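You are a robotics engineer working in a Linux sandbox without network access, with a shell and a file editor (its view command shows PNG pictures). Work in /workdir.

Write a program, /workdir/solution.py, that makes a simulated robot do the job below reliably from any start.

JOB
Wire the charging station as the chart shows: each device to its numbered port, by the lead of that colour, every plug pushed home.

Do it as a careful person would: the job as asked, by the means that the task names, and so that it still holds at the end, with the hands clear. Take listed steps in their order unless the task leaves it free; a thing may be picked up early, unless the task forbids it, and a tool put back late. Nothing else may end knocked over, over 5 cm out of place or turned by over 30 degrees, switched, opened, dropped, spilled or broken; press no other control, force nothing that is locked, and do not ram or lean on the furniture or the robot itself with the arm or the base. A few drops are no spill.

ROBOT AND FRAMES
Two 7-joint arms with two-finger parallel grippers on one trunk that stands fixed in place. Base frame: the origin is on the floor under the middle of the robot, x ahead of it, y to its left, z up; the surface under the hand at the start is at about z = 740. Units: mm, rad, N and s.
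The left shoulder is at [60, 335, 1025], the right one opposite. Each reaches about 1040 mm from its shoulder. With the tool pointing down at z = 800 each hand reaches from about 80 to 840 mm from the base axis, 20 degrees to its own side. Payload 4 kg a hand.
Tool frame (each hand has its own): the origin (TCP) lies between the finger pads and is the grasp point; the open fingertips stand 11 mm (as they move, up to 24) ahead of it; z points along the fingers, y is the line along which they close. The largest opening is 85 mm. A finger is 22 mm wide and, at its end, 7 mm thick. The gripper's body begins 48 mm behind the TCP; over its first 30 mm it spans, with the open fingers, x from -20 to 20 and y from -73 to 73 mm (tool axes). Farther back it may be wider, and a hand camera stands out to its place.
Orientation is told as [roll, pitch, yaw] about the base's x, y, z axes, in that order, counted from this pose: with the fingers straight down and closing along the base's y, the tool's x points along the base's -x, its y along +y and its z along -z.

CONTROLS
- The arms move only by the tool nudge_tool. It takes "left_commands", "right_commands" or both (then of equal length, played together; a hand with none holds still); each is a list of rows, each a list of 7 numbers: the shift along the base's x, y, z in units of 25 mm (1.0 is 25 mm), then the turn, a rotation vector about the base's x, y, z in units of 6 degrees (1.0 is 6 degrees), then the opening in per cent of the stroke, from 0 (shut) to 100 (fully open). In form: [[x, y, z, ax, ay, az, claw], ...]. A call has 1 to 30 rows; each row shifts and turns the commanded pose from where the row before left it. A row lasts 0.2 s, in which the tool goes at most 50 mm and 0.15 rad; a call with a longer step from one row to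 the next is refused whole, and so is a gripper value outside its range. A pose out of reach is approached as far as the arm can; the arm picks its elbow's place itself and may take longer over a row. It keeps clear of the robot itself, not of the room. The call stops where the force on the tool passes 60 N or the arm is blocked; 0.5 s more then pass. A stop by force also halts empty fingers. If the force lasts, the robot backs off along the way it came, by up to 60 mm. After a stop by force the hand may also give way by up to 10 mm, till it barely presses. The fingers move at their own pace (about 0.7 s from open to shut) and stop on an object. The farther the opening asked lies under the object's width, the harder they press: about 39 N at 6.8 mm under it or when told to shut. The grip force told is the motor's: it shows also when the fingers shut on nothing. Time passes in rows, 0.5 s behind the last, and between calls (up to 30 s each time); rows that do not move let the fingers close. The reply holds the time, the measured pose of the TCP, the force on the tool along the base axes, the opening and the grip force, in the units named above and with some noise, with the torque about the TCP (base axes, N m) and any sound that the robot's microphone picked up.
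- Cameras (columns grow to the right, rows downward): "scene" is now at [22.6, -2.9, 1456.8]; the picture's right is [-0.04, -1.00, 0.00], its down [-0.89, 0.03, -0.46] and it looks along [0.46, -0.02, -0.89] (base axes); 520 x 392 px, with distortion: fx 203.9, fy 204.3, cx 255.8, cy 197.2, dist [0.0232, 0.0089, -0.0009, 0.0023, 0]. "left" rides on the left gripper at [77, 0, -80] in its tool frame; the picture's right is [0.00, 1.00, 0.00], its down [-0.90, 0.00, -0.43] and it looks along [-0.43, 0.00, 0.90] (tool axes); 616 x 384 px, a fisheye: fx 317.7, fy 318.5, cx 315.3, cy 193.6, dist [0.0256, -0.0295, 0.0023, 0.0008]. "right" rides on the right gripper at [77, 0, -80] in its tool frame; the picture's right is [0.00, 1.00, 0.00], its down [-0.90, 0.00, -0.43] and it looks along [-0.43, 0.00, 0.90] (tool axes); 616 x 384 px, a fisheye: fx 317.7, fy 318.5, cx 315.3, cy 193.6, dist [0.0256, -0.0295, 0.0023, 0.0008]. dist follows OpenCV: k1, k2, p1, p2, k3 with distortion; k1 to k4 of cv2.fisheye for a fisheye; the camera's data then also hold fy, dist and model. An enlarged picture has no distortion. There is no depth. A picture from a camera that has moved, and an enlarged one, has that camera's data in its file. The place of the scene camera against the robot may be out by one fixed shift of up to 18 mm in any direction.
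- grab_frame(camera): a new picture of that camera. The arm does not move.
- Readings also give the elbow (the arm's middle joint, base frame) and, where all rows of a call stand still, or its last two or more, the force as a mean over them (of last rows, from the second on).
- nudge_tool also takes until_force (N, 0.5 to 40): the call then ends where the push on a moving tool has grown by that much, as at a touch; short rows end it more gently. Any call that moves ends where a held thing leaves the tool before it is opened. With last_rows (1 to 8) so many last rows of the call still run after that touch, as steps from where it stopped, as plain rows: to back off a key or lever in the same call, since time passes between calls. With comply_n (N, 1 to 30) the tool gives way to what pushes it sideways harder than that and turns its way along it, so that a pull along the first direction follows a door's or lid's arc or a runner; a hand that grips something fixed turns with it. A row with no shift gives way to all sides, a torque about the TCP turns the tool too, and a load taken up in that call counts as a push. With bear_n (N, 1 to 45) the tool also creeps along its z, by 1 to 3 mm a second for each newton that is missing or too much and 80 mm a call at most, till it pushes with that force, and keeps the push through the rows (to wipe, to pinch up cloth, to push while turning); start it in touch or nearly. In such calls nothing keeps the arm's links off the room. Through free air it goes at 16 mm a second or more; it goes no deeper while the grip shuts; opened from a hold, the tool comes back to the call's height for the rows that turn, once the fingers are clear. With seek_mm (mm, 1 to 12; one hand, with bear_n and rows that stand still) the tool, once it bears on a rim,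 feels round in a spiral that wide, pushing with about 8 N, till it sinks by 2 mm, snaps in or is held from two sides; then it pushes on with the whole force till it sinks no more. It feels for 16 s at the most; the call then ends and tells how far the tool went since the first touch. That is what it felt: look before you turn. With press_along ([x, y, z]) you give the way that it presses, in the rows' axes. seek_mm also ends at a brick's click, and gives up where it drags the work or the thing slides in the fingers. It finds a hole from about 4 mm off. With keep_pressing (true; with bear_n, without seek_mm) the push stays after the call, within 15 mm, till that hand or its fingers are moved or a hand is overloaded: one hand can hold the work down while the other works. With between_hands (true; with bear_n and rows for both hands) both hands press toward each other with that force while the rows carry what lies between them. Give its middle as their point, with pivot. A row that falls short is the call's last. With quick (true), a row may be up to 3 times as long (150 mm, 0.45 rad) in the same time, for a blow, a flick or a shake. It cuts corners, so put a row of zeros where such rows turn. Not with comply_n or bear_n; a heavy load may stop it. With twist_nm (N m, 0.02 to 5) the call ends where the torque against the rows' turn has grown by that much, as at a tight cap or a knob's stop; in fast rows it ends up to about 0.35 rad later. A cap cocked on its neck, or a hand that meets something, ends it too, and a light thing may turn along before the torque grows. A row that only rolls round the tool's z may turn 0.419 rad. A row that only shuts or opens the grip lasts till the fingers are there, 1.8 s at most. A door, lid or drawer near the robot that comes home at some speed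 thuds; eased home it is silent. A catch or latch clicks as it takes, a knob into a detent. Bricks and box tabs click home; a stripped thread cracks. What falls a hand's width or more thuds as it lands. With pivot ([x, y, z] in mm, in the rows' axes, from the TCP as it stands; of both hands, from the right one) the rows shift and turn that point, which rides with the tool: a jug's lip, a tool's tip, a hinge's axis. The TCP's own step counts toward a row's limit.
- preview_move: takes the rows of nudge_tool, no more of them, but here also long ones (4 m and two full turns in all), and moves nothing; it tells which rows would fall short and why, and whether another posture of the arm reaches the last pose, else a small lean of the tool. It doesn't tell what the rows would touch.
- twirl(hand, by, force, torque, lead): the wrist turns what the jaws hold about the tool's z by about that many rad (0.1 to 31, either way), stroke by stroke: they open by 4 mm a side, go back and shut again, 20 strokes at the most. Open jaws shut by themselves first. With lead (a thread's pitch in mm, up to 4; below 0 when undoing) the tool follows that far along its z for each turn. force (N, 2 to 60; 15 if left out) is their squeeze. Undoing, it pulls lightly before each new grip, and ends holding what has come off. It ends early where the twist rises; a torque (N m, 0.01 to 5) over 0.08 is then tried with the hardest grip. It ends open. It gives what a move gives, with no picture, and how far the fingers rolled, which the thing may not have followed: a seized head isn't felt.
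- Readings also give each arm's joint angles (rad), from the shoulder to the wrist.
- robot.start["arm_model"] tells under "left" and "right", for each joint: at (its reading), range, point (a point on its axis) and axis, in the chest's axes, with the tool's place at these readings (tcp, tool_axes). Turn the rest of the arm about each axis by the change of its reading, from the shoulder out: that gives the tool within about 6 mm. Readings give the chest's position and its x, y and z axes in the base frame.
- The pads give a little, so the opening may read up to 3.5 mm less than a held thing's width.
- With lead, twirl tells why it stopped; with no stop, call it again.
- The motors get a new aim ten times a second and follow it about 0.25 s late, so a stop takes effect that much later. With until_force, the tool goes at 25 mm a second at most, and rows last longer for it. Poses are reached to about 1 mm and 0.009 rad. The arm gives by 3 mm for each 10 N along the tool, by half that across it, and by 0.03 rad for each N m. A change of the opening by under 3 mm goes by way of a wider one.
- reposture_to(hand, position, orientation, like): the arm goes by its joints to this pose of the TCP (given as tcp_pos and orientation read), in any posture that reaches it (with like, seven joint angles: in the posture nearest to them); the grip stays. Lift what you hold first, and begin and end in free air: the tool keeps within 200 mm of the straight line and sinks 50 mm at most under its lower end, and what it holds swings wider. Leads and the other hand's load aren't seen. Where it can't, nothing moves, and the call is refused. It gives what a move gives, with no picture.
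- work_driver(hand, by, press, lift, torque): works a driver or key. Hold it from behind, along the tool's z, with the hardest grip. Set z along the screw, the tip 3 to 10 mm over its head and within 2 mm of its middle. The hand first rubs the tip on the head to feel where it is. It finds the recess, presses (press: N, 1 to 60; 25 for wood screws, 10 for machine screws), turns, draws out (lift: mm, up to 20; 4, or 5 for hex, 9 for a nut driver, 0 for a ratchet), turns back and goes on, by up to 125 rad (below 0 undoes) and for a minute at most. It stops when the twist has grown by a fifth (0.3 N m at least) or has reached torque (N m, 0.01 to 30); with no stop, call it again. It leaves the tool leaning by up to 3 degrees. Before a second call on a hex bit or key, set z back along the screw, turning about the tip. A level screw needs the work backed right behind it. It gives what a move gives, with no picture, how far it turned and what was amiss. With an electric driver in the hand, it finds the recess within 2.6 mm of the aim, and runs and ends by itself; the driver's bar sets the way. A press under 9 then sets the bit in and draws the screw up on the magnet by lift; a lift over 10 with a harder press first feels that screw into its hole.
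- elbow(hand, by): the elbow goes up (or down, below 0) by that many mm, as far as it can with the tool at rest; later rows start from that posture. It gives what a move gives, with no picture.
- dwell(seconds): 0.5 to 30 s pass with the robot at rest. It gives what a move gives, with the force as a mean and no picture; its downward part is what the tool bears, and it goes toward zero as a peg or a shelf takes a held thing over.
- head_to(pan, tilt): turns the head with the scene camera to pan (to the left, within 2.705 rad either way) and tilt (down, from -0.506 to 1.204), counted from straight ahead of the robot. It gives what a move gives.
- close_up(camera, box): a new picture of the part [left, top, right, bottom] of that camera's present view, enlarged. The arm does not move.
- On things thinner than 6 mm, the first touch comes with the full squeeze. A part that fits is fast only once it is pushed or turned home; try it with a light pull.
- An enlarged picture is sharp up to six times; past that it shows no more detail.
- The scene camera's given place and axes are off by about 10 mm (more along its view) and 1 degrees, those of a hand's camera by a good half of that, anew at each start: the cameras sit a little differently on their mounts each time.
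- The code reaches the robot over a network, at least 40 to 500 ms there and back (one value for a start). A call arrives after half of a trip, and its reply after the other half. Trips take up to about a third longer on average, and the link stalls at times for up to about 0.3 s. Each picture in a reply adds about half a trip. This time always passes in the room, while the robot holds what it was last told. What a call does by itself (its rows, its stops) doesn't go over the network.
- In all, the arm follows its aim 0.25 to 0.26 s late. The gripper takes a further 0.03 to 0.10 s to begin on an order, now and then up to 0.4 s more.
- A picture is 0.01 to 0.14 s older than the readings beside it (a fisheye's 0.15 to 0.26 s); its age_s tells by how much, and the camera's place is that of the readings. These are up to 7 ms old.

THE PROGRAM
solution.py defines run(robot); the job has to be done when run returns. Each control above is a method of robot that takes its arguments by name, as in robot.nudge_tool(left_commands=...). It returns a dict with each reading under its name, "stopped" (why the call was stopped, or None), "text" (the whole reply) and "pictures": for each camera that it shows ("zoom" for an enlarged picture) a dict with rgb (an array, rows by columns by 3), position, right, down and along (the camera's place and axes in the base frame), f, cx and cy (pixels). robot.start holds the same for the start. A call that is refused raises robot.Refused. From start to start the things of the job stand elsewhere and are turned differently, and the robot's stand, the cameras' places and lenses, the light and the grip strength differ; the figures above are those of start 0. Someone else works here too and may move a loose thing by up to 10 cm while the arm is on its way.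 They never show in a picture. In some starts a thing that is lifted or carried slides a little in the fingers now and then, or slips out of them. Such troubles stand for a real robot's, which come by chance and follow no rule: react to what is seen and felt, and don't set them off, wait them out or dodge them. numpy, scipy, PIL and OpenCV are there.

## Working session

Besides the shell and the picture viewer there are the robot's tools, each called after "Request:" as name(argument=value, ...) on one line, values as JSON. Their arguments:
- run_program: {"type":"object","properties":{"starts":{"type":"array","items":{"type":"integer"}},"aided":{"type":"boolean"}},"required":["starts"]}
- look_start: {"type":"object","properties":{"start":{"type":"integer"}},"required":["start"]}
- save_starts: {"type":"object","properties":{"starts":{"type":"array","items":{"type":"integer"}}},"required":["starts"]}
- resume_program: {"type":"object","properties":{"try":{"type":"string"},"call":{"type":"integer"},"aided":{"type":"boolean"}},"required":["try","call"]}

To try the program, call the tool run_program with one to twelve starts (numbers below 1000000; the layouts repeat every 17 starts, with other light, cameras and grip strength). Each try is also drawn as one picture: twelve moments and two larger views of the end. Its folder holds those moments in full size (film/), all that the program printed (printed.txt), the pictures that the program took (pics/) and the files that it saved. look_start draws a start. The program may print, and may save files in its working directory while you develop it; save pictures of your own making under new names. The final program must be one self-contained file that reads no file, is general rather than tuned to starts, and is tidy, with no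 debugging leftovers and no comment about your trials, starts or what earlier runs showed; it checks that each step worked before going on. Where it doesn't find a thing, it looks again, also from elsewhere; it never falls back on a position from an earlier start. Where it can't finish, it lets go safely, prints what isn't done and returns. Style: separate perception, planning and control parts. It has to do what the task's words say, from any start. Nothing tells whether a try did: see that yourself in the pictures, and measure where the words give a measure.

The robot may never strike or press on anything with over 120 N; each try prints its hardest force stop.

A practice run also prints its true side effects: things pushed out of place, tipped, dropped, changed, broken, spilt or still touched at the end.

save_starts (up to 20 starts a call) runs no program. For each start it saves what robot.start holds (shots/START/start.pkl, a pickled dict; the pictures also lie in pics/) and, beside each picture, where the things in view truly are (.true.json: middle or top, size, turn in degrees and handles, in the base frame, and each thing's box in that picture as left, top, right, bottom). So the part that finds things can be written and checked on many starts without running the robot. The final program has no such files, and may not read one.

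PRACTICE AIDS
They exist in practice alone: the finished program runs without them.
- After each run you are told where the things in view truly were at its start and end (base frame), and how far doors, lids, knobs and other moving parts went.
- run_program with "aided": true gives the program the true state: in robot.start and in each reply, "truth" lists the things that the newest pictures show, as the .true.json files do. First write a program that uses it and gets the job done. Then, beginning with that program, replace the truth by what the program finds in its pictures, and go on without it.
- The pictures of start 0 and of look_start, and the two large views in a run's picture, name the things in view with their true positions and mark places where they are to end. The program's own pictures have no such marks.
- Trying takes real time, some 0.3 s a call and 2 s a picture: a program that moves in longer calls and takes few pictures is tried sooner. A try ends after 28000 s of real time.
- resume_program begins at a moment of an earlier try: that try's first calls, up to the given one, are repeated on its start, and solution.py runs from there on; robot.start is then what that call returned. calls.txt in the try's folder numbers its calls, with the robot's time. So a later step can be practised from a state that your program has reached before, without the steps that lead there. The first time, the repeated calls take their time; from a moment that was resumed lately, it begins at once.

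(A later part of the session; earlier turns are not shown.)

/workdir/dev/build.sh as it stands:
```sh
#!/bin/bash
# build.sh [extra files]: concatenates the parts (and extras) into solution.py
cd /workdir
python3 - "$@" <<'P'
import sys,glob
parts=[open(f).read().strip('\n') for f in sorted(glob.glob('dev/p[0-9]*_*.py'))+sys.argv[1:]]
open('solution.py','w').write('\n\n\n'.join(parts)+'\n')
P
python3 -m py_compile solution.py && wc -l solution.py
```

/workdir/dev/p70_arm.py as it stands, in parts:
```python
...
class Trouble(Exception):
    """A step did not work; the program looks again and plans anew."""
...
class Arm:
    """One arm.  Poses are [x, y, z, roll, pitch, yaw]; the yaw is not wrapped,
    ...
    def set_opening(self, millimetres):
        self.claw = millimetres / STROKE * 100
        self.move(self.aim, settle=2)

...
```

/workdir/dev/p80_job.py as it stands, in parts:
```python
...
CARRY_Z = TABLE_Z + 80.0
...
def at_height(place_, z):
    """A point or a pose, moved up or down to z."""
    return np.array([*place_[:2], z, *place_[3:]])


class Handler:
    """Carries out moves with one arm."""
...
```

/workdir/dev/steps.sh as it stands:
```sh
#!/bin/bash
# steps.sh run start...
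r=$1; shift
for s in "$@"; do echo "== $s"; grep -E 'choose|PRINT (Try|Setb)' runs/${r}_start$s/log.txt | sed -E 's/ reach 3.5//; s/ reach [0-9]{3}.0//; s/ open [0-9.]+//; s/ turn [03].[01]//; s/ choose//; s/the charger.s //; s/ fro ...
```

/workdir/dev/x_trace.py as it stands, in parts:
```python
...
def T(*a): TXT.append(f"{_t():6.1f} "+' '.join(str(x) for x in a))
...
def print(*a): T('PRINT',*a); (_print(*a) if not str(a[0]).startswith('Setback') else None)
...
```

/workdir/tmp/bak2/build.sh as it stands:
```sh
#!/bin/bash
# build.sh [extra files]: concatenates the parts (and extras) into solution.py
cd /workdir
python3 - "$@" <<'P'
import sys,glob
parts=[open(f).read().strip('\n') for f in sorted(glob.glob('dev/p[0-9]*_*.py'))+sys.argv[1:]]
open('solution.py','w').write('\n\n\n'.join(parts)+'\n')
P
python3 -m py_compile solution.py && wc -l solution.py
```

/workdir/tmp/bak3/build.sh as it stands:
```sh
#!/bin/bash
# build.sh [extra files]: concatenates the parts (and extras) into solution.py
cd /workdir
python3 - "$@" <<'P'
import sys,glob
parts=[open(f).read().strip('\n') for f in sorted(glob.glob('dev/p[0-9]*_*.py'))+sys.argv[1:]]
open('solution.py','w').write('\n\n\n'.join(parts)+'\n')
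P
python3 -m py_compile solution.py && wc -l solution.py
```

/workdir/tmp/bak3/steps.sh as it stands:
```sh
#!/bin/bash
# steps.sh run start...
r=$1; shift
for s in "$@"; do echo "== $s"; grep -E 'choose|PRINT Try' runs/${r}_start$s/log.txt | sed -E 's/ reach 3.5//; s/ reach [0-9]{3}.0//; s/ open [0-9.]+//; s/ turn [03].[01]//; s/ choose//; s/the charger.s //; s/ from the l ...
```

Request:
run_program(starts=[200,201,202,203,204,205,206,207,208,209,210,211])

```text
start 200: the program ran to its end; ended at 832 s after 505 calls; force stops 0; side effects: none; picture: runs/031_start200/film.png
truly, at the start (base frame, mm): red lead middle [333.0, -125.0, 743.0]; red plug middle [418.0, -39.0, 744.0], turned -57.0 degrees; red plug middle [445.0, -86.0, 744.0], turned -60.0 degrees; blue lead middle [316.0, -313.0, 742.0]; blue plug middle [436.0, -318.0, 744.0], turned -106.0 degrees; blue plug middle [420.0, -372.0, 744.0], turned -106.0 degrees; yellow lead middle [302.0, -20.0, 742.0]; yellow plug middle [382.0, 70.0, 744.0], turned -55.0 degrees; yellow plug middle [414.0, 24.0, 744.0], turned -55.0 degrees; green lead middle [315.0, -180.0, 743.0]; green plug middle [436.0, -198.0, 744.0], turned -109.0 degrees; green plug middle [411.0, -247.0, 744.0], turned -112.0 degrees; power bank middle [540.0, 25.0, 768.0], turned -90.0 degrees; loan phone middle [562.0, 125.0, 768.0], turned -90.0 degrees; pocket router middle [539.0, -345.0, 768.0], turned -90.0 degrees; travel speaker middle [533.0, -245.0, 775.0], turned -90.0 degrees
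truly, at the end (base frame, mm): red lead middle [373.0, 16.0, 756.0]; red plug middle [478.0, -91.0, 768.0], turned 90.0 degrees; red plug middle [478.0, 126.0, 768.0], turned 90.0 degrees; blue lead middle [363.0, -20.0, 755.0]; blue plug middle [478.0, 25.0, 768.0], turned -90.0 degrees; blue plug middle [478.0, -56.0, 768.0], turned -90.0 degrees; yellow lead middle [363.0, -202.0, 754.0]; yellow plug middle [478.0, -164.0, 768.0], turned -90.0 degrees; yellow plug middle [478.0, -245.0, 768.0], turned -90.0 degrees; green lead middle [374.0, -234.0, 753.0]; green plug middle [478.0, -128.0, 768.0], turned -90.0 degrees; green plug middle [478.0, -344.0, 768.0], turned -90.0 degrees; scrap tray middle [285.0, -580.0, 755.0], turned -90.0 degrees; switch module middle [246.0, 557.0, 752.0], turned -92.0 degrees; wide rocker middle [332.0, 482.0, 744.0], turned -94.0 degrees; switch module middle [246.0, 504.0, 752.0], turned -86.0 degrees
All eight plugs are home.

start 201: the program ran to its end; ended at 875 s after 452 calls; force stops 0; side effects: none; picture: runs/031_start201/film.png
truly, at the start (base frame, mm): red lead middle [413.0, -76.0, 742.0]; red plug middle [514.0, -11.0, 744.0], turned -71.0 degrees; red plug middle [532.0, -64.0, 744.0], turned -71.0 degrees; blue lead middle [438.0, -239.0, 743.0]; blue plug middle [553.0, -272.0, 744.0], turned -119.0 degrees; blue plug middle [525.0, -322.0, 744.0], turned -119.0 degrees; yellow lead middle [380.0, 77.0, 742.0]; yellow plug middle [500.0, 83.0, 744.0], turned -101.0 degrees; yellow plug middle [489.0, 28.0, 744.0], turned -101.0 degrees; green lead middle [414.0, -260.0, 744.0]; green plug middle [503.0, -178.0, 745.0], turned -62.0 degrees; green plug middle [528.0, -228.0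, 745.0], turned -60.0 degrees; power bank middle [640.0, 25.0, 768.0], turned -90.0 degrees; loan phone middle [662.0, 125.0, 768.0], turned -90.0 degrees; travel speaker middle [633.0, -245.0, 775.0], turned -90.0 degrees; pocket router middle [639.0, -345.0, 768.0], turned -90.0 degrees
truly, at the end (base frame, mm): red lead middle [474.0, 17.0, 754.0]; red plug middle [578.0, 125.0, 768.0], turned -90.0 degrees; red plug middle [578.0, -91.0, 768.0], turned -90.0 degrees; blue lead middle [463.0, -19.0, 755.0]; blue plug middle [578.0, 26.0, 768.0], turned -90.0 degrees; blue plug middle [578.0, -55.0, 768.0], turned -90.0 degrees; yellow lead middle [463.0, -201.0, 754.0]; yellow plug middle [578.0, -164.0, 768.0], turned -90.0 degrees; yellow plug middle [578.0, -244.0, 768.0], turned -90.0 degrees; green lead middle [474.0, -235.0, 753.0]; green plug middle [578.0, -127.0, 768.0], turned -90.0 degrees; green plug middle [578.0, -344.0, 768.0], turned -90.0 degrees; switch module middle [346.0, 557.0, 752.0], turned -92.0 degrees; switch module middle [346.0, 504.0, 752.0], turned -86.0 degrees; switch module middle [346.0, 610.0, 752.0], turned -85.0 degrees; scrap tray middle [385.0, -580.0, 755.0], turned -90.0 degrees
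All eight plugs are home.

start 202: the program ran to its end; ended at 760 s after 429 calls; force stops 0; side effects: none; picture: runs/031_start202/film.png
truly, at the start (base frame, mm): red lead middle [358.0, 170.0, 742.0]; red plug middle [478.0, 168.0, 744.0], turned -105.0 degrees; red plug middle [464.0, 114.0, 744.0], turned -105.0 degrees; blue lead middle [362.0, -131.0, 742.0]; blue plug middle [478.0, -161.0, 744.0], turned -118.0 degrees; blue plug middle [452.0, -210.0, 744.0], turned -118.0 degrees; yellow lead middle [373.0, 273.0, 742.0]; yellow plug middle [493.0, 267.0, 744.0], turned -106.0 degrees; yellow plug middle [478.0, 213.0, 744.0], turned -106.0 degrees; green lead middle [330.0, 67.0, 742.0]; green plug middle [449.0, 51.0, 744.0], turned -111.0 degrees; green plug middle [429.0, -1.0, 744.0], turned -111.0 degrees; power bank middle [590.0, 175.0, 768.0], turned -90.0 degrees; loan phone middle [612.0, 275.0, 768.0], turned -90.0 degrees; travel speaker middle [583.0, -95.0, 775.0], turned -90.0 degrees; pocket router middle [589.0, -195.0, 768.0], turned -90.0 degrees
truly, at the end (base frame, mm): red lead middle [424.0, 167.0, 754.0]; red plug middle [528.0, 275.0, 768.0], turned -90.0 degrees; red plug middle [528.0, 58.0, 768.0], turned -90.0 degrees; blue lead middle [413.0, 130.0, 755.0]; blue plug middle [528.0, 175.0, 768.0], turned -90.0 degrees; blue plug middle [528.0, 94.0, 768.0], turned -90.0 degrees; yellow lead middle [413.0, -58.0, 755.0]; yellow plug middle [528.0, -13.0, 768.0], turned -90.0 degrees; yellow plug middle [528.0, -94.0, 768.0], turned -90.0 degrees; green lead middle [424.0, -86.0, 754.0]; green plug middle [528.0, 22.0, 768.0], turned -90.0 degrees; green plug middle [528.0, -194.0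, 768.0], turned -90.0 degrees; earpiece speaker middle [350.0, -560.0, 749.0], turned -90.0 degrees; switch module middle [296.0, 601.0, 752.0], turned -93.0 degrees; wide rocker middle [382.0, 568.0, 744.0], turned -93.0 degrees; cover frame middle [330.0, 460.0, 747.0], turned -92.0 degrees
All eight plugs are home.

start 203: the program ran to its end; ended at 752 s after 414 calls; force stops 0; side effects: none; picture: runs/031_start203/film.png
truly, at the start (base frame, mm): red lead middle [425.0, -32.0, 742.0]; red plug middle [500.0, 62.0, 744.0], turned -52.0 degrees; red plug middle [534.0, 18.0, 744.0], turned -52.0 degrees; blue lead middle [338.0, -169.0, 743.0]; blue plug middle [434.0, -93.0, 744.0], turned -65.0 degrees; blue plug middle [454.0, -147.0, 744.0], turned -64.0 degrees; yellow lead middle [415.0, 204.0, 742.0]; yellow plug middle [520.0, 262.0, 744.0], turned -75.0 degrees; yellow plug middle [535.0, 208.0, 744.0], turned -75.0 degrees; green lead middle [415.0, -161.0, 742.0]; green plug middle [510.0, -87.0, 744.0], turned -66.0 degrees; green plug middle [533.0, -139.0, 744.0], turned -66.0 degrees; travel speaker middle [633.0, -145.0, 775.0], turned -90.0 degrees; pocket router middle [639.0, -245.0, 768.0], turned -90.0 degrees; power bank middle [640.0, 125.0, 768.0], turned -90.0 degrees; loan phone middle [662.0, 225.0, 768.0], turned -90.0 degrees
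truly, at the end (base frame, mm): red lead middle [474.0, 116.0, 754.0]; red plug middle [578.0, 226.0, 768.0], turned -90.0 degrees; red plug middle [578.0, 8.0, 768.0], turned -90.0 degrees; blue lead middle [463.0, 80.0, 755.0]; blue plug middle [578.0, 125.0, 768.0], turned -90.0 degrees; blue plug middle [578.0, 44.0, 768.0], turned -90.0 degrees; yellow lead middle [463.0, -99.0, 755.0]; yellow plug middle [578.0, -64.0, 768.0], turned -90.0 degrees; yellow plug middle [578.0, -144.0, 768.0], turned -90.0 degrees; green lead middle [474.0, -136.0, 754.0]; green plug middle [578.0, -28.0, 768.0], turned -90.0 degrees; green plug middle [578.0, -245.0, 768.0], turned -90.0 degrees; switch module middle [346.0, 551.0, 752.0], turned -93.0 degrees; switch module middle [346.0, 604.0, 752.0], turned -86.0 degrees; scrap tray middle [385.0, -480.0, 755.0], turned -90.0 degrees; earpiece speaker middle [400.0, -610.0, 749.0], turned -90.0 degrees
All eight plugs are home.

start 204: the program ran to its end; ended at 799 s after 437 calls; force stops 0; side effects: none; picture: runs/031_start204/film.png
truly, at the start (base frame, mm): red lead middle [265.0, -112.0, 745.0]; red plug middle [348.0, -22.0, 744.0], turned -57.0 degrees; red plug middle [380.0, -76.0, 745.0], turned -58.0 degrees; blue lead middle [308.0, -244.0, 742.0]; blue plug middle [427.0, -261.0, 744.0], turned -112.0 degrees; blue plug middle [406.0, -313.0, 744.0], turned -112.0 degrees; yellow lead middle [325.0, 72.0, 742.0]; yellow plug middle [445.0, 73.0, 744.0], turned -103.0 degrees; yellow plug middle [433.0, 18.0, 744.0], turned -103.0 degrees; green lead middle [298.0, -110.0, 742.0]; green plug middle [417.0, -126.0, 744.0], turned -112.0 degrees; green plug middle [395.0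, -179.0, 744.0], turned -109.0 degrees; travel speaker middle [533.0, -195.0, 775.0], turned -90.0 degrees; pocket router middle [539.0, -295.0, 768.0], turned -90.0 degrees; loan phone middle [562.0, 175.0, 768.0], turned -90.0 degrees; power bank middle [540.0, 75.0, 768.0], turned -90.0 degrees
truly, at the end (base frame, mm): red lead middle [373.0, 67.0, 754.0]; red plug middle [478.0, 175.0, 768.0], turned -90.0 degrees; red plug middle [478.0, -42.0, 768.0], turned -90.0 degrees; blue lead middle [363.0, 30.0, 755.0]; blue plug middle [478.0, 75.0, 768.0], turned -90.0 degrees; blue plug middle [478.0, -6.0, 768.0], turned -90.0 degrees; yellow lead middle [363.0, -151.0, 755.0]; yellow plug middle [478.0, -114.0, 768.0], turned -90.0 degrees; yellow plug middle [478.0, -195.0, 768.0], turned -90.0 degrees; green lead middle [374.0, -186.0, 754.0]; green plug middle [478.0, -78.0, 768.0], turned -90.0 degrees; green plug middle [478.0, -295.0, 768.0], turned -90.0 degrees; wide rocker middle [332.0, 532.0, 744.0], turned -94.0 degrees; scrap tray middle [285.0, -530.0, 755.0], turned -90.0 degrees; switch module middle [246.0, 554.0, 752.0], turned -86.0 degrees; switch module middle [246.0, 501.0, 752.0], turned -93.0 degrees
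All eight plugs are home.

start 205: the program ran to its end; ended at 774 s after 403 calls; force stops 0; side effects: none; picture: runs/031_start205/film.png
truly, at the start (base frame, mm): red lead middle [312.0, -16.0, 742.0]; red plug middle [411.0, 45.0, 744.0], turned -73.0 degrees; red plug middle [436.0, -5.0, 744.0], turned -75.0 degrees; blue lead middle [374.0, -288.0, 742.0]; blue plug middle [482.0, -238.0, 744.0], turned -79.0 degrees; blue plug middle [493.0, -293.0, 744.0], turned -79.0 degrees; yellow lead middle [379.0, 158.0, 742.0]; yellow plug middle [488.0, 207.0, 744.0], turned -79.0 degrees; yellow plug middle [499.0, 152.0, 744.0], turned -79.0 degrees; green lead middle [300.0, -34.0, 745.0]; green plug middle [431.0, -49.0, 744.0], turned -100.0 degrees; green plug middle [383.0, -102.0, 744.0], turned -105.0 degrees; pocket router middle [589.0, -245.0, 768.0], turned -90.0 degrees; travel speaker middle [583.0, -145.0, 775.0], turned -90.0 degrees; power bank middle [590.0, 125.0, 768.0], turned -90.0 degrees; loan phone middle [612.0, 225.0, 768.0], turned -90.0 degrees
truly, at the end (base frame, mm): red lead middle [423.0, 116.0, 753.0]; red plug middle [528.0, 225.0, 768.0], turned -90.0 degrees; red plug middle [528.0, 8.0, 768.0], turned -90.0 degrees; blue lead middle [413.0, 79.0, 754.0]; blue plug middle [528.0, 125.0, 768.0], turned -90.0 degrees; blue plug middle [528.0, 44.0, 768.0], turned -90.0 degrees; yellow lead middle [413.0, -101.0, 755.0]; yellow plug middle [528.0, -64.0, 768.0], turned -90.0 degrees; yellow plug middle [528.0, -144.0, 768.0], turned -90.0 degrees; green lead middle [424.0, -135.0, 754.0]; green plug middle [528.0, -27.0, 768.0], turned -90.0 degrees; green plug middle [528.0, -244.0,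 768.0], turned -90.0 degrees; switch module middle [296.0, 551.0, 752.0], turned -93.0 degrees; switch module middle [296.0, 604.0, 752.0], turned -86.0 degrees; scrap tray middle [335.0, -480.0, 755.0], turned -90.0 degrees; earpiece speaker middle [350.0, -610.0, 749.0], turned -90.0 degrees
All eight plugs are home.

start 206: the program ran to its end; ended at 696 s after 407 calls; force stops 0; side effects: none; picture: runs/031_start206/film.png
truly, at the start (base frame, mm): red lead middle [431.0, 156.0, 742.0]; red plug middle [548.0, 184.0, 744.0], turned -90.0 degrees; red plug middle [547.0, 128.0, 744.0], turned -90.0 degrees; blue lead middle [371.0, -118.0, 742.0]; blue plug middle [489.0, -95.0, 744.0], turned -92.0 degrees; blue plug middle [487.0, -151.0, 744.0], turned -92.0 degrees; yellow lead middle [451.0, 256.0, 742.0]; yellow plug middle [564.0, 295.0, 744.0], turned -84.0 degrees; yellow plug middle [570.0, 240.0, 744.0], turned -84.0 degrees; green lead middle [467.0, -16.0, 742.0]; green plug middle [575.0, 37.0, 744.0], turned -77.0 degrees; green plug middle [587.0, -17.0, 744.0], turned -77.0 degrees; cover frame middle [430.0, 460.0, 747.0], turned -92.0 degrees; cover frame middle [560.0, 460.0, 747.0], turned -87.0 degrees; loan phone middle [712.0, 275.0, 768.0], turned -90.0 degrees; power bank middle [690.0, 175.0, 768.0], turned -90.0 degrees
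truly, at the end (base frame, mm): red lead middle [524.0, 167.0, 754.0]; red plug middle [628.0, 275.0, 768.0], turned -90.0 degrees; red plug middle [628.0, 58.0, 768.0], turned -90.0 degrees; blue lead middle [513.0, 130.0, 755.0]; blue plug middle [628.0, 175.0, 768.0], turned -90.0 degrees; blue plug middle [628.0, 94.0, 768.0], turned -90.0 degrees; yellow lead middle [513.0, -50.0, 755.0]; yellow plug middle [628.0, -13.0, 768.0], turned -90.0 degrees; yellow plug middle [628.0, -94.0, 768.0], turned -90.0 degrees; green lead middle [524.0, -86.0, 754.0]; green plug middle [628.0, 22.0, 768.0], turned -90.0 degrees; green plug middle [628.0, -194.0, 768.0], turned -90.0 degrees; switch module middle [396.0, 601.0, 752.0], turned -93.0 degrees; switch module middle [396.0, 654.0, 752.0], turned -86.0 degrees; earpiece speaker middle [450.0, -560.0, 749.0], turned -90.0 degrees; cover frame middle [430.0, 460.0, 747.0], turned -92.0 degrees
All eight plugs are home.

start 207: the program ran to its end; ended at 826 s after 434 calls; force stops 0; side effects: none; picture: runs/031_start207/film.png
truly, at the start (base frame, mm): red lead middle [360.0, -22.0, 742.0]; red plug middle [477.0, 4.0, 744.0], turned -91.0 degrees; red plug middle [476.0, -52.0, 744.0], turned -91.0 degrees; blue lead middle [323.0, -348.0, 742.0]; blue plug middle [419.0, -276.0, 744.0], turned -67.0 degrees; blue plug middle [441.0, -328.0, 744.0], turned -67.0 degrees; yellow lead middle [375.0, 75.0, 742.0]; yellow plug middle [479.0, 134.0, 744.0], turned -74.0 degrees; yellow plug middle [495.0, 80.0, 744.0], turned -74.0 degrees; green lead middle [352.0, -191.0, 742.0]; green plug middle [445.0, -115.0, 744.0], turned -64.0 degrees; green plug middle [469.0, -165.0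, 744.0], turned -64.0 degrees; pocket router middle [589.0, -345.0, 768.0], turned -90.0 degrees; travel speaker middle [583.0, -245.0, 775.0], turned -90.0 degrees; power bank middle [590.0, 25.0, 768.0], turned -90.0 degrees; loan phone middle [612.0, 125.0, 768.0], turned -90.0 degrees
truly, at the end (base frame, mm): red lead middle [424.0, 17.0, 754.0]; red plug middle [528.0, 125.0, 768.0], turned -90.0 degrees; red plug middle [528.0, -92.0, 768.0], turned -90.0 degrees; blue lead middle [413.0, -21.0, 754.0]; blue plug middle [528.0, 25.0, 768.0], turned -90.0 degrees; blue plug middle [528.0, -56.0, 768.0], turned -90.0 degrees; yellow lead middle [413.0, -202.0, 754.0]; yellow plug middle [528.0, -164.0, 768.0], turned -90.0 degrees; yellow plug middle [528.0, -244.0, 768.0], turned -90.0 degrees; green lead middle [424.0, -235.0, 753.0]; green plug middle [528.0, -128.0, 768.0], turned -90.0 degrees; green plug middle [528.0, -344.0, 768.0], turned -90.0 degrees; switch module middle [296.0, 557.0, 752.0], turned -92.0 degrees; switch module middle [296.0, 504.0, 752.0], turned -86.0 degrees; scrap tray middle [335.0, -580.0, 755.0], turned -90.0 degrees; switch module middle [296.0, 610.0, 752.0], turned -85.0 degrees
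All eight plugs are home.

start 208: the program ran to its end; ended at 813 s after 455 calls; force stops 0; side effects: none; picture: runs/031_start208/film.png
truly, at the start (base frame, mm): red lead middle [354.0, 105.0, 744.0]; red plug middle [473.0, 70.0, 745.0], turned -120.0 degrees; red plug middle [436.0, 20.0, 744.0], turned -117.0 degrees; blue lead middle [363.0, -182.0, 742.0]; blue plug middle [483.0, -187.0, 744.0], turned -106.0 degrees; blue plug middle [468.0, -241.0, 744.0], turned -106.0 degrees; yellow lead middle [360.0, 102.0, 744.0]; yellow plug middle [454.0, 174.0, 744.0], turned -69.0 degrees; yellow plug middle [481.0, 122.0, 744.0], turned -66.0 degrees; green lead middle [375.0, -28.0, 742.0]; green plug middle [490.0, -61.0, 744.0], turned -120.0 degrees; green plug middle [462.0, -110.0, 744.0], turned -120.0 degrees; travel speaker middle [583.0, -145.0, 775.0], turned -90.0 degrees; loan phone middle [612.0, 225.0, 768.0], turned -90.0 degrees; pocket router middle [589.0, -245.0, 768.0], turned -90.0 degrees; power bank middle [590.0, 125.0, 768.0], turned -90.0 degrees
truly, at the end (base frame, mm): red lead middle [423.0, 116.0, 753.0]; red plug middle [528.0, 225.0, 768.0], turned -90.0 degrees; red plug middle [528.0, 8.0, 768.0], turned -90.0 degrees; blue lead middle [413.0, 81.0, 754.0]; blue plug middle [528.0, 125.0, 768.0], turned -90.0 degrees; blue plug middle [528.0, 44.0, 768.0], turned -90.0 degrees; yellow lead middle [413.0, -101.0, 754.0]; yellow plug middle [528.0, -64.0, 768.0], turned -90.0 degrees; yellow plug middle [528.0, -144.0, 768.0], turned -90.0 degrees; green lead middle [424.0, -135.0, 754.0]; green plug middle [528.0, -28.0, 768.0], turned -90.0 degrees; green plug middle [528.0, -244.0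, 768.0], turned -90.0 degrees; switch module middle [296.0, 551.0, 752.0], turned -93.0 degrees; switch module middle [296.0, 604.0, 752.0], turned -86.0 degrees; scrap tray middle [335.0, -480.0, 755.0], turned -90.0 degrees; earpiece speaker middle [350.0, -610.0, 749.0], turned -90.0 degrees
All eight plugs are home.

start 209: the program ran to its end; ended at 921 s after 497 calls; force stops 0; side effects: none; picture: runs/031_start209/film.png
truly, at the start (base frame, mm): red lead middle [346.0, -40.0, 742.0]; red plug middle [435.0, 40.0, 744.0], turned -62.0 degrees; red plug middle [462.0, -9.0, 744.0], turned -62.0 degrees; blue lead middle [331.0, -278.0, 743.0]; blue plug middle [451.0, -268.0, 744.0], turned -92.0 degrees; blue plug middle [441.0, -319.0, 744.0], turned -100.0 degrees; yellow lead middle [263.0, 97.0, 742.0]; yellow plug middle [380.0, 69.0, 744.0], turned -117.0 degrees; yellow plug middle [354.0, 19.0, 744.0], turned -117.0 degrees; green lead middle [336.0, -205.0, 743.0]; green plug middle [443.0, -144.0, 744.0], turned -74.0 degrees; green plug middle [453.0, -200.0, 744.0], turned -73.0 degrees; pocket router middle [589.0, -295.0, 768.0], turned -90.0 degrees; travel speaker middle [583.0, -195.0, 775.0], turned -90.0 degrees; power bank middle [590.0, 75.0, 768.0], turned -90.0 degrees; loan phone middle [612.0, 175.0, 768.0], turned -90.0 degrees
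truly, at the end (base frame, mm): red lead middle [423.0, 67.0, 754.0]; red plug middle [528.0, 174.0, 768.0], turned -90.0 degrees; red plug middle [528.0, -41.0, 768.0], turned -90.0 degrees; blue lead middle [413.0, 33.0, 755.0]; blue plug middle [528.0, 74.0, 768.0], turned -90.0 degrees; blue plug middle [528.0, -5.0, 768.0], turned -90.0 degrees; yellow lead middle [413.0, -152.0, 755.0]; yellow plug middle [528.0, -113.0, 768.0], turned -90.0 degrees; yellow plug middle [528.0, -195.0, 768.0], turned -90.0 degrees; green lead middle [424.0, -186.0, 753.0]; green plug middle [528.0, -77.0, 768.0], turned -90.0 degrees; green plug middle [528.0, -295.0, 768.0], turned -90.0 degrees; switch module middle [296.0, 554.0, 752.0], turned -86.0 degrees; scrap tray middle [335.0, -530.0, 755.0], turned -90.0 degrees; switch module middle [296.0, 501.0, 752.0], turned -93.0 degrees; switch module middle [296.0, 607.0, 752.0], turned -92.0 degrees
All eight plugs are home.

start 210: the program ran to its end; ended at 777 s after 454 calls; force stops 0; side effects: none; picture: runs/031_start210/film.png
truly, at the start (base frame, mm): red lead middle [286.0, 31.0, 742.0]; red plug middle [390.0, 91.0, 744.0], turned -74.0 degrees; red plug middle [406.0, 37.0, 744.0], turned -74.0 degrees; blue lead middle [332.0, -299.0, 742.0]; blue plug middle [413.0, -211.0, 744.0], turned -56.0 degrees; blue plug middle [444.0, -258.0, 744.0], turned -56.0 degrees; yellow lead middle [327.0, 147.0, 742.0]; yellow plug middle [425.0, 216.0, 744.0], turned -68.0 degrees; yellow plug middle [446.0, 164.0, 744.0], turned -68.0 degrees; green lead middle [319.0, -172.0, 742.0]; green plug middle [424.0, -114.0, 744.0], turned -75.0 degrees; green plug middle [439.0, -169.0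, 744.0], turned -75.0 degrees; travel speaker middle [533.0, -145.0, 775.0], turned -90.0 degrees; pocket router middle [539.0, -245.0, 768.0], turned -90.0 degrees; power bank middle [540.0, 125.0, 768.0], turned -90.0 degrees; loan phone middle [562.0, 225.0, 768.0], turned -90.0 degrees
truly, at the end (base frame, mm): red lead middle [374.0, 116.0, 753.0]; red plug middle [478.0, 225.0, 768.0], turned -90.0 degrees; red plug middle [478.0, 8.0, 768.0], turned -90.0 degrees; blue lead middle [363.0, 78.0, 754.0]; blue plug middle [478.0, 124.0, 768.0], turned -90.0 degrees; blue plug middle [478.0, 44.0, 768.0], turned -90.0 degrees; yellow lead middle [363.0, -100.0, 755.0]; yellow plug middle [478.0, -64.0, 768.0], turned -90.0 degrees; yellow plug middle [478.0, -145.0, 768.0], turned -90.0 degrees; green lead middle [374.0, -135.0, 754.0]; green plug middle [478.0, -28.0, 768.0], turned -90.0 degrees; green plug middle [478.0, -244.0, 768.0], turned -90.0 degrees; wide rocker middle [332.0, 518.0, 744.0], turned -93.0 degrees; wide rocker middle [332.0, 582.0, 744.0], turned -94.0 degrees; switch module middle [246.0, 551.0, 752.0], turned -93.0 degrees; scrap tray middle [285.0, -480.0, 755.0], turned -90.0 degrees
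All eight plugs are home.

start 211: the program ran to its end; ended at 672 s after 464 calls; force stops 0; side effects: none; picture: runs/031_start211/film.png
truly, at the start (base frame, mm): red lead middle [310.0, 57.0, 742.0]; red plug middle [427.0, 86.0, 744.0], turned -89.0 degrees; red plug middle [428.0, 30.0, 744.0], turned -89.0 degrees; blue lead middle [258.0, -240.0, 742.0]; blue plug middle [347.0, -160.0, 744.0], turned -62.0 degrees; blue plug middle [374.0, -209.0, 744.0], turned -62.0 degrees; yellow lead middle [293.0, 259.0, 742.0]; yellow plug middle [411.0, 235.0, 744.0], turned -115.0 degrees; yellow plug middle [388.0, 185.0, 744.0], turned -115.0 degrees; green lead middle [311.0, -58.0, 742.0]; green plug middle [427.0, -86.0, 744.0], turned -117.0 degrees; green plug middle [402.0, -136.0, 744.0], turned -117.0 degrees; loan phone middle [562.0, 225.0, 768.0], turned -90.0 degrees; pocket router middle [539.0, -245.0, 768.0], turned -90.0 degrees; power bank middle [540.0, 125.0, 768.0], turned -90.0 degrees; travel speaker middle [533.0, -145.0, 775.0], turned -90.0 degrees
truly, at the end (base frame, mm): red lead middle [373.0, 116.0, 753.0]; red plug middle [478.0, 225.0, 768.0], turned -90.0 degrees; red plug middle [478.0, 8.0, 768.0], turned -90.0 degrees; blue lead middle [363.0, 81.0, 754.0]; blue plug middle [478.0, 124.0, 768.0], turned -90.0 degrees; blue plug middle [478.0, 44.0, 768.0], turned -90.0 degrees; yellow lead middle [363.0, -101.0, 755.0]; yellow plug middle [478.0, -64.0, 768.0], turned -90.0 degrees; yellow plug middle [478.0, -145.0, 768.0], turned -90.0 degrees; green lead middle [374.0, -136.0, 754.0]; green plug middle [478.0, -28.0, 768.0], turned -90.0 degrees; green plug middle [478.0, -245.0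, 768.0], turned -90.0 degrees; wide rocker middle [332.0, 518.0, 744.0], turned -93.0 degrees; wide rocker middle [332.0, 582.0, 744.0], turned -94.0 degrees; switch module middle [246.0, 551.0, 752.0], turned -93.0 degrees; scrap tray middle [285.0, -480.0, 755.0], turned -90.0 degrees
All eight plugs are home.
```

```bash
cd /workdir; dev/steps.sh 031 200 208 209 211; for s in 200 201 202 203 204 205 206 207 208 209 210 211; do echo -n "$s: snaps $(grep -c 'heard: snap' runs/031_start$s/log.txt) other sounds: "; grep -o 'heard.*' runs/031_start$s/log.txt | grep -v 'heard: snap$' | tr '\n' ' '; grep -c Setback runs/031_start$s/log.txt; done
```

```text
== 200
58 R green [-256 -44] -> ([-279, -19], -0.45) LIFT;113 R green [-283 -19] -> ([-271, -28], -0.45) LIFT;168 R green [-118 -154] -> device 4;215 R red [-184 -98] -> ([-296, 36], 0.0) LIFT;269 R green [-74 -51] -> port 3;313 R red [-108 52] -> port 2;359 R yellow [-264 46] -> ([-271, -28], -0.45) LIFT;411 L red [-64 112] -> device 1;459 R yellow [-80 -71] -> port 4;501 R yellow [-102 -156] -> device 3;541 L blue [-257 -178] -> ([-287, 92], 0.15) LIFT;593 R blue [-87 66] -> port 1;636 L blue [-94 174] -> device 2;

== 208
63 R green [-52 -49] -> port 3;108 R green [ -79 -100] -> device 4;157 R yellow [-259 103] -> ([-296, -108], 0.3) LIFT;214 L red [-262 200] -> ([-296, 124], -0.0) LIFT;267 L red [-104 77] -> port 2;317 L red [-89 165] -> device 1;362 R yellow [-123 -28] -> device 3;412 R yellow [-130 19] -> port 4;458 R blue [-260 -147] -> ([-287, 92], 0.15) LIFT;512 L blue [-289 91] -> ([-279, 60], 0.3) LIFT;565 L blue [-77 63] -> port 1;608 L blue [-84 152] -> device 2;

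== 209
79 R red [-80 50] -> port 2;133 L red [-97 112] -> device 1;188 L blue [-282 -229] -> ([-287, 92], 0.15) LIFT;256 R green [-100 -84] -> port 3;312 R green [ -80 -159] -> device 4;367 R blue [-79 66] -> port 1;420 L blue [-65 126] -> device 2;469 R yellow [-342 207] -> ([-287, -92], -0.15) LIFT;550 R yellow [-293 -95] -> ([-279, -60], -0.3) LIFT;606 R yellow [-76 -73] -> port 4;655 R yellow [-112 -178] -> device 3 CROWDED;689 R yellow [-107 -135] -> device 3;

== 211
56 R green [-65 -74] -> port 3;101 R green [ -90 -124] -> device 4;146 L red [-65 40] -> port 2;189 L red [-54 102] -> device 1;235 R yellow [-276 302] -> ([-279, -132], 0.45) LIFT;294 R yellow [-117 -21] -> port 4;340 R yellow [ -52 -115] -> device 3;382 L blue [-294 -278] -> ([-287, 92], 0.15) LIFT;440 L blue [-86 62] -> port 1;482 L blue [-63 135] -> device 2;

200: snaps 8 other sounds: 0
201: snaps 8 other sounds: 0
202: snaps 8 other sounds: 0
203: snaps 8 other sounds: 0
204: snaps 8 other sounds: 0
205: snaps 8 other sounds: 0
206: snaps 8 other sounds: 0
207: snaps 8 other sounds: 0
208: snaps 8 other sounds: 0
209: snaps 8 other sounds: 0
210: snaps 8 other sounds: 0
211: snaps 8 other sounds: 0
```

View /workdir/runs/031_start200/film.png

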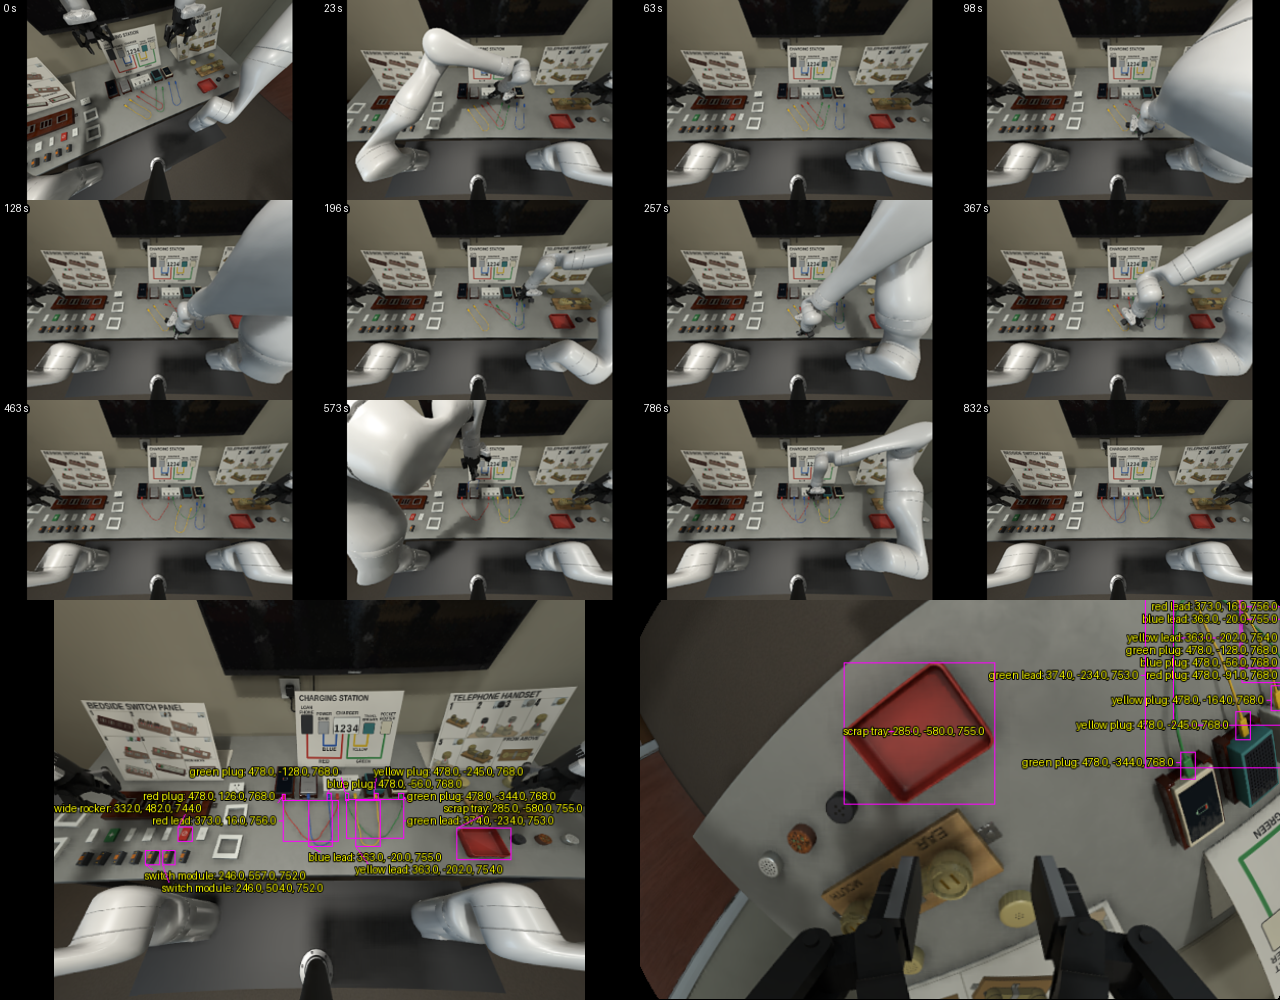

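```bash
cd /workdir; python3 - <<'E'
import glob,re,numpy as np
n=0
for f in sorted(glob.glob('runs/0[23]*/log.txt')):
    prev=None;col=None
    for l in open(f):
        if 'take_survey' in l:
            d={}
            for c,u,v in re.findall(r'([rygb])\[ *(-?\d+) +(-?\d+)\]',l): d.setdefault(c,[]).append((int(u),int(v)))
            if prev:
                for c in d:
                    if c!=col and len(d[c])==2 and len(prev.get(c,[]))==2:
                        a=np.array(sorted(prev[c],key=lambda p:p[1]));b=np.array(sorted(d[c],key=lambda p:p[1]))
                        s=b-a; n+=1
                        if np.linalg.norm(s,axis=1).min()>25 and np.linalg.norm(s[0]-s[1])<15: print(f,l.split()[0],c,'while',col,s.tolist())
            prev=d
        m=re.search(r'choose (left|right) (\w)',l)
        if m: col=m.group(2)
print(n)
E
cat runs/0{24,29,30,31}_*/log.txt | grep measure_hold | sed 's/.*\[//; s/\]//' | python3 -c "
import sys,numpy as np
a=np.array([[float(x) for x in l.split()] for l in sys.stdin if 'None' not in l]); print(a.shape); 
print(np.percentile(a,[0,1,5,50,95,99,100],axis=0).round(2))"
```

```text
runs/020_start18/log.txt 140.4 y while None [[-62, 97], [-69, 105]]
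runs/020_start18/log.txt 233.0 r while None [[19, 115], [21, 118]]
1159
(395, 4)
[[ 0.75 -2.84 19.8  -0.43]
 [ 1.71 -2.22 20.2  -0.07]
 [ 2.76 -1.43 20.6  -0.03]
 [ 4.3  -0.23 21.    0.  ]
 [ 5.96  1.14 21.8   0.09]
 [ 7.04  1.61 22.1   0.13]
 [ 8.78  1.68 22.3   0.19]]
```

```bash
cd /workdir; cat > dev/x_drop.py <<'E'
import random
RND=random.Random()
DROPS={'lift':1,'carry':2}
def _drop(arm):
    arm.set_opening(40); arm.set_opening(0); T('choose DROP',np.int32(arm.aim[:3]))
_approach=Arm.approach
def approach(self,*w,**k):
    if self.claw==0 and k.get('until_force') and DROPS['lift'] and RND.random()<0.6:
        DROPS['lift']-=1
        n=RND.choice([2,3,4,5])
        _approach(self,*w[:n],**k)
        if n<5: _drop(self); return False
        PEND.append(1); return True
    if self.claw==0 and PEND:
        PEND.clear(); _approach(self,(w[0]+w[1])/2,step=25); _drop(self); return False
    return _approach(self,*w,**k)
PEND=[]
Arm.approach=approach
_carry=Handler.carry
def carry(self,*w):
    if DROPS['carry'] and RND.random()<0.25:
        DROPS['carry']-=1
        s=RND.random(); _carry(self,(1-s)*at_height(self.arm.aim,CARRY_Z)+s*w[0]); _drop(self.arm)
        raise Trouble('the held thing left the tool')
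    return _carry(self,*w)
Handler.carry=carry
E
dev/build.sh dev/x_trace.py dev/x_drop.py
```

```text
1990 solution.py
```

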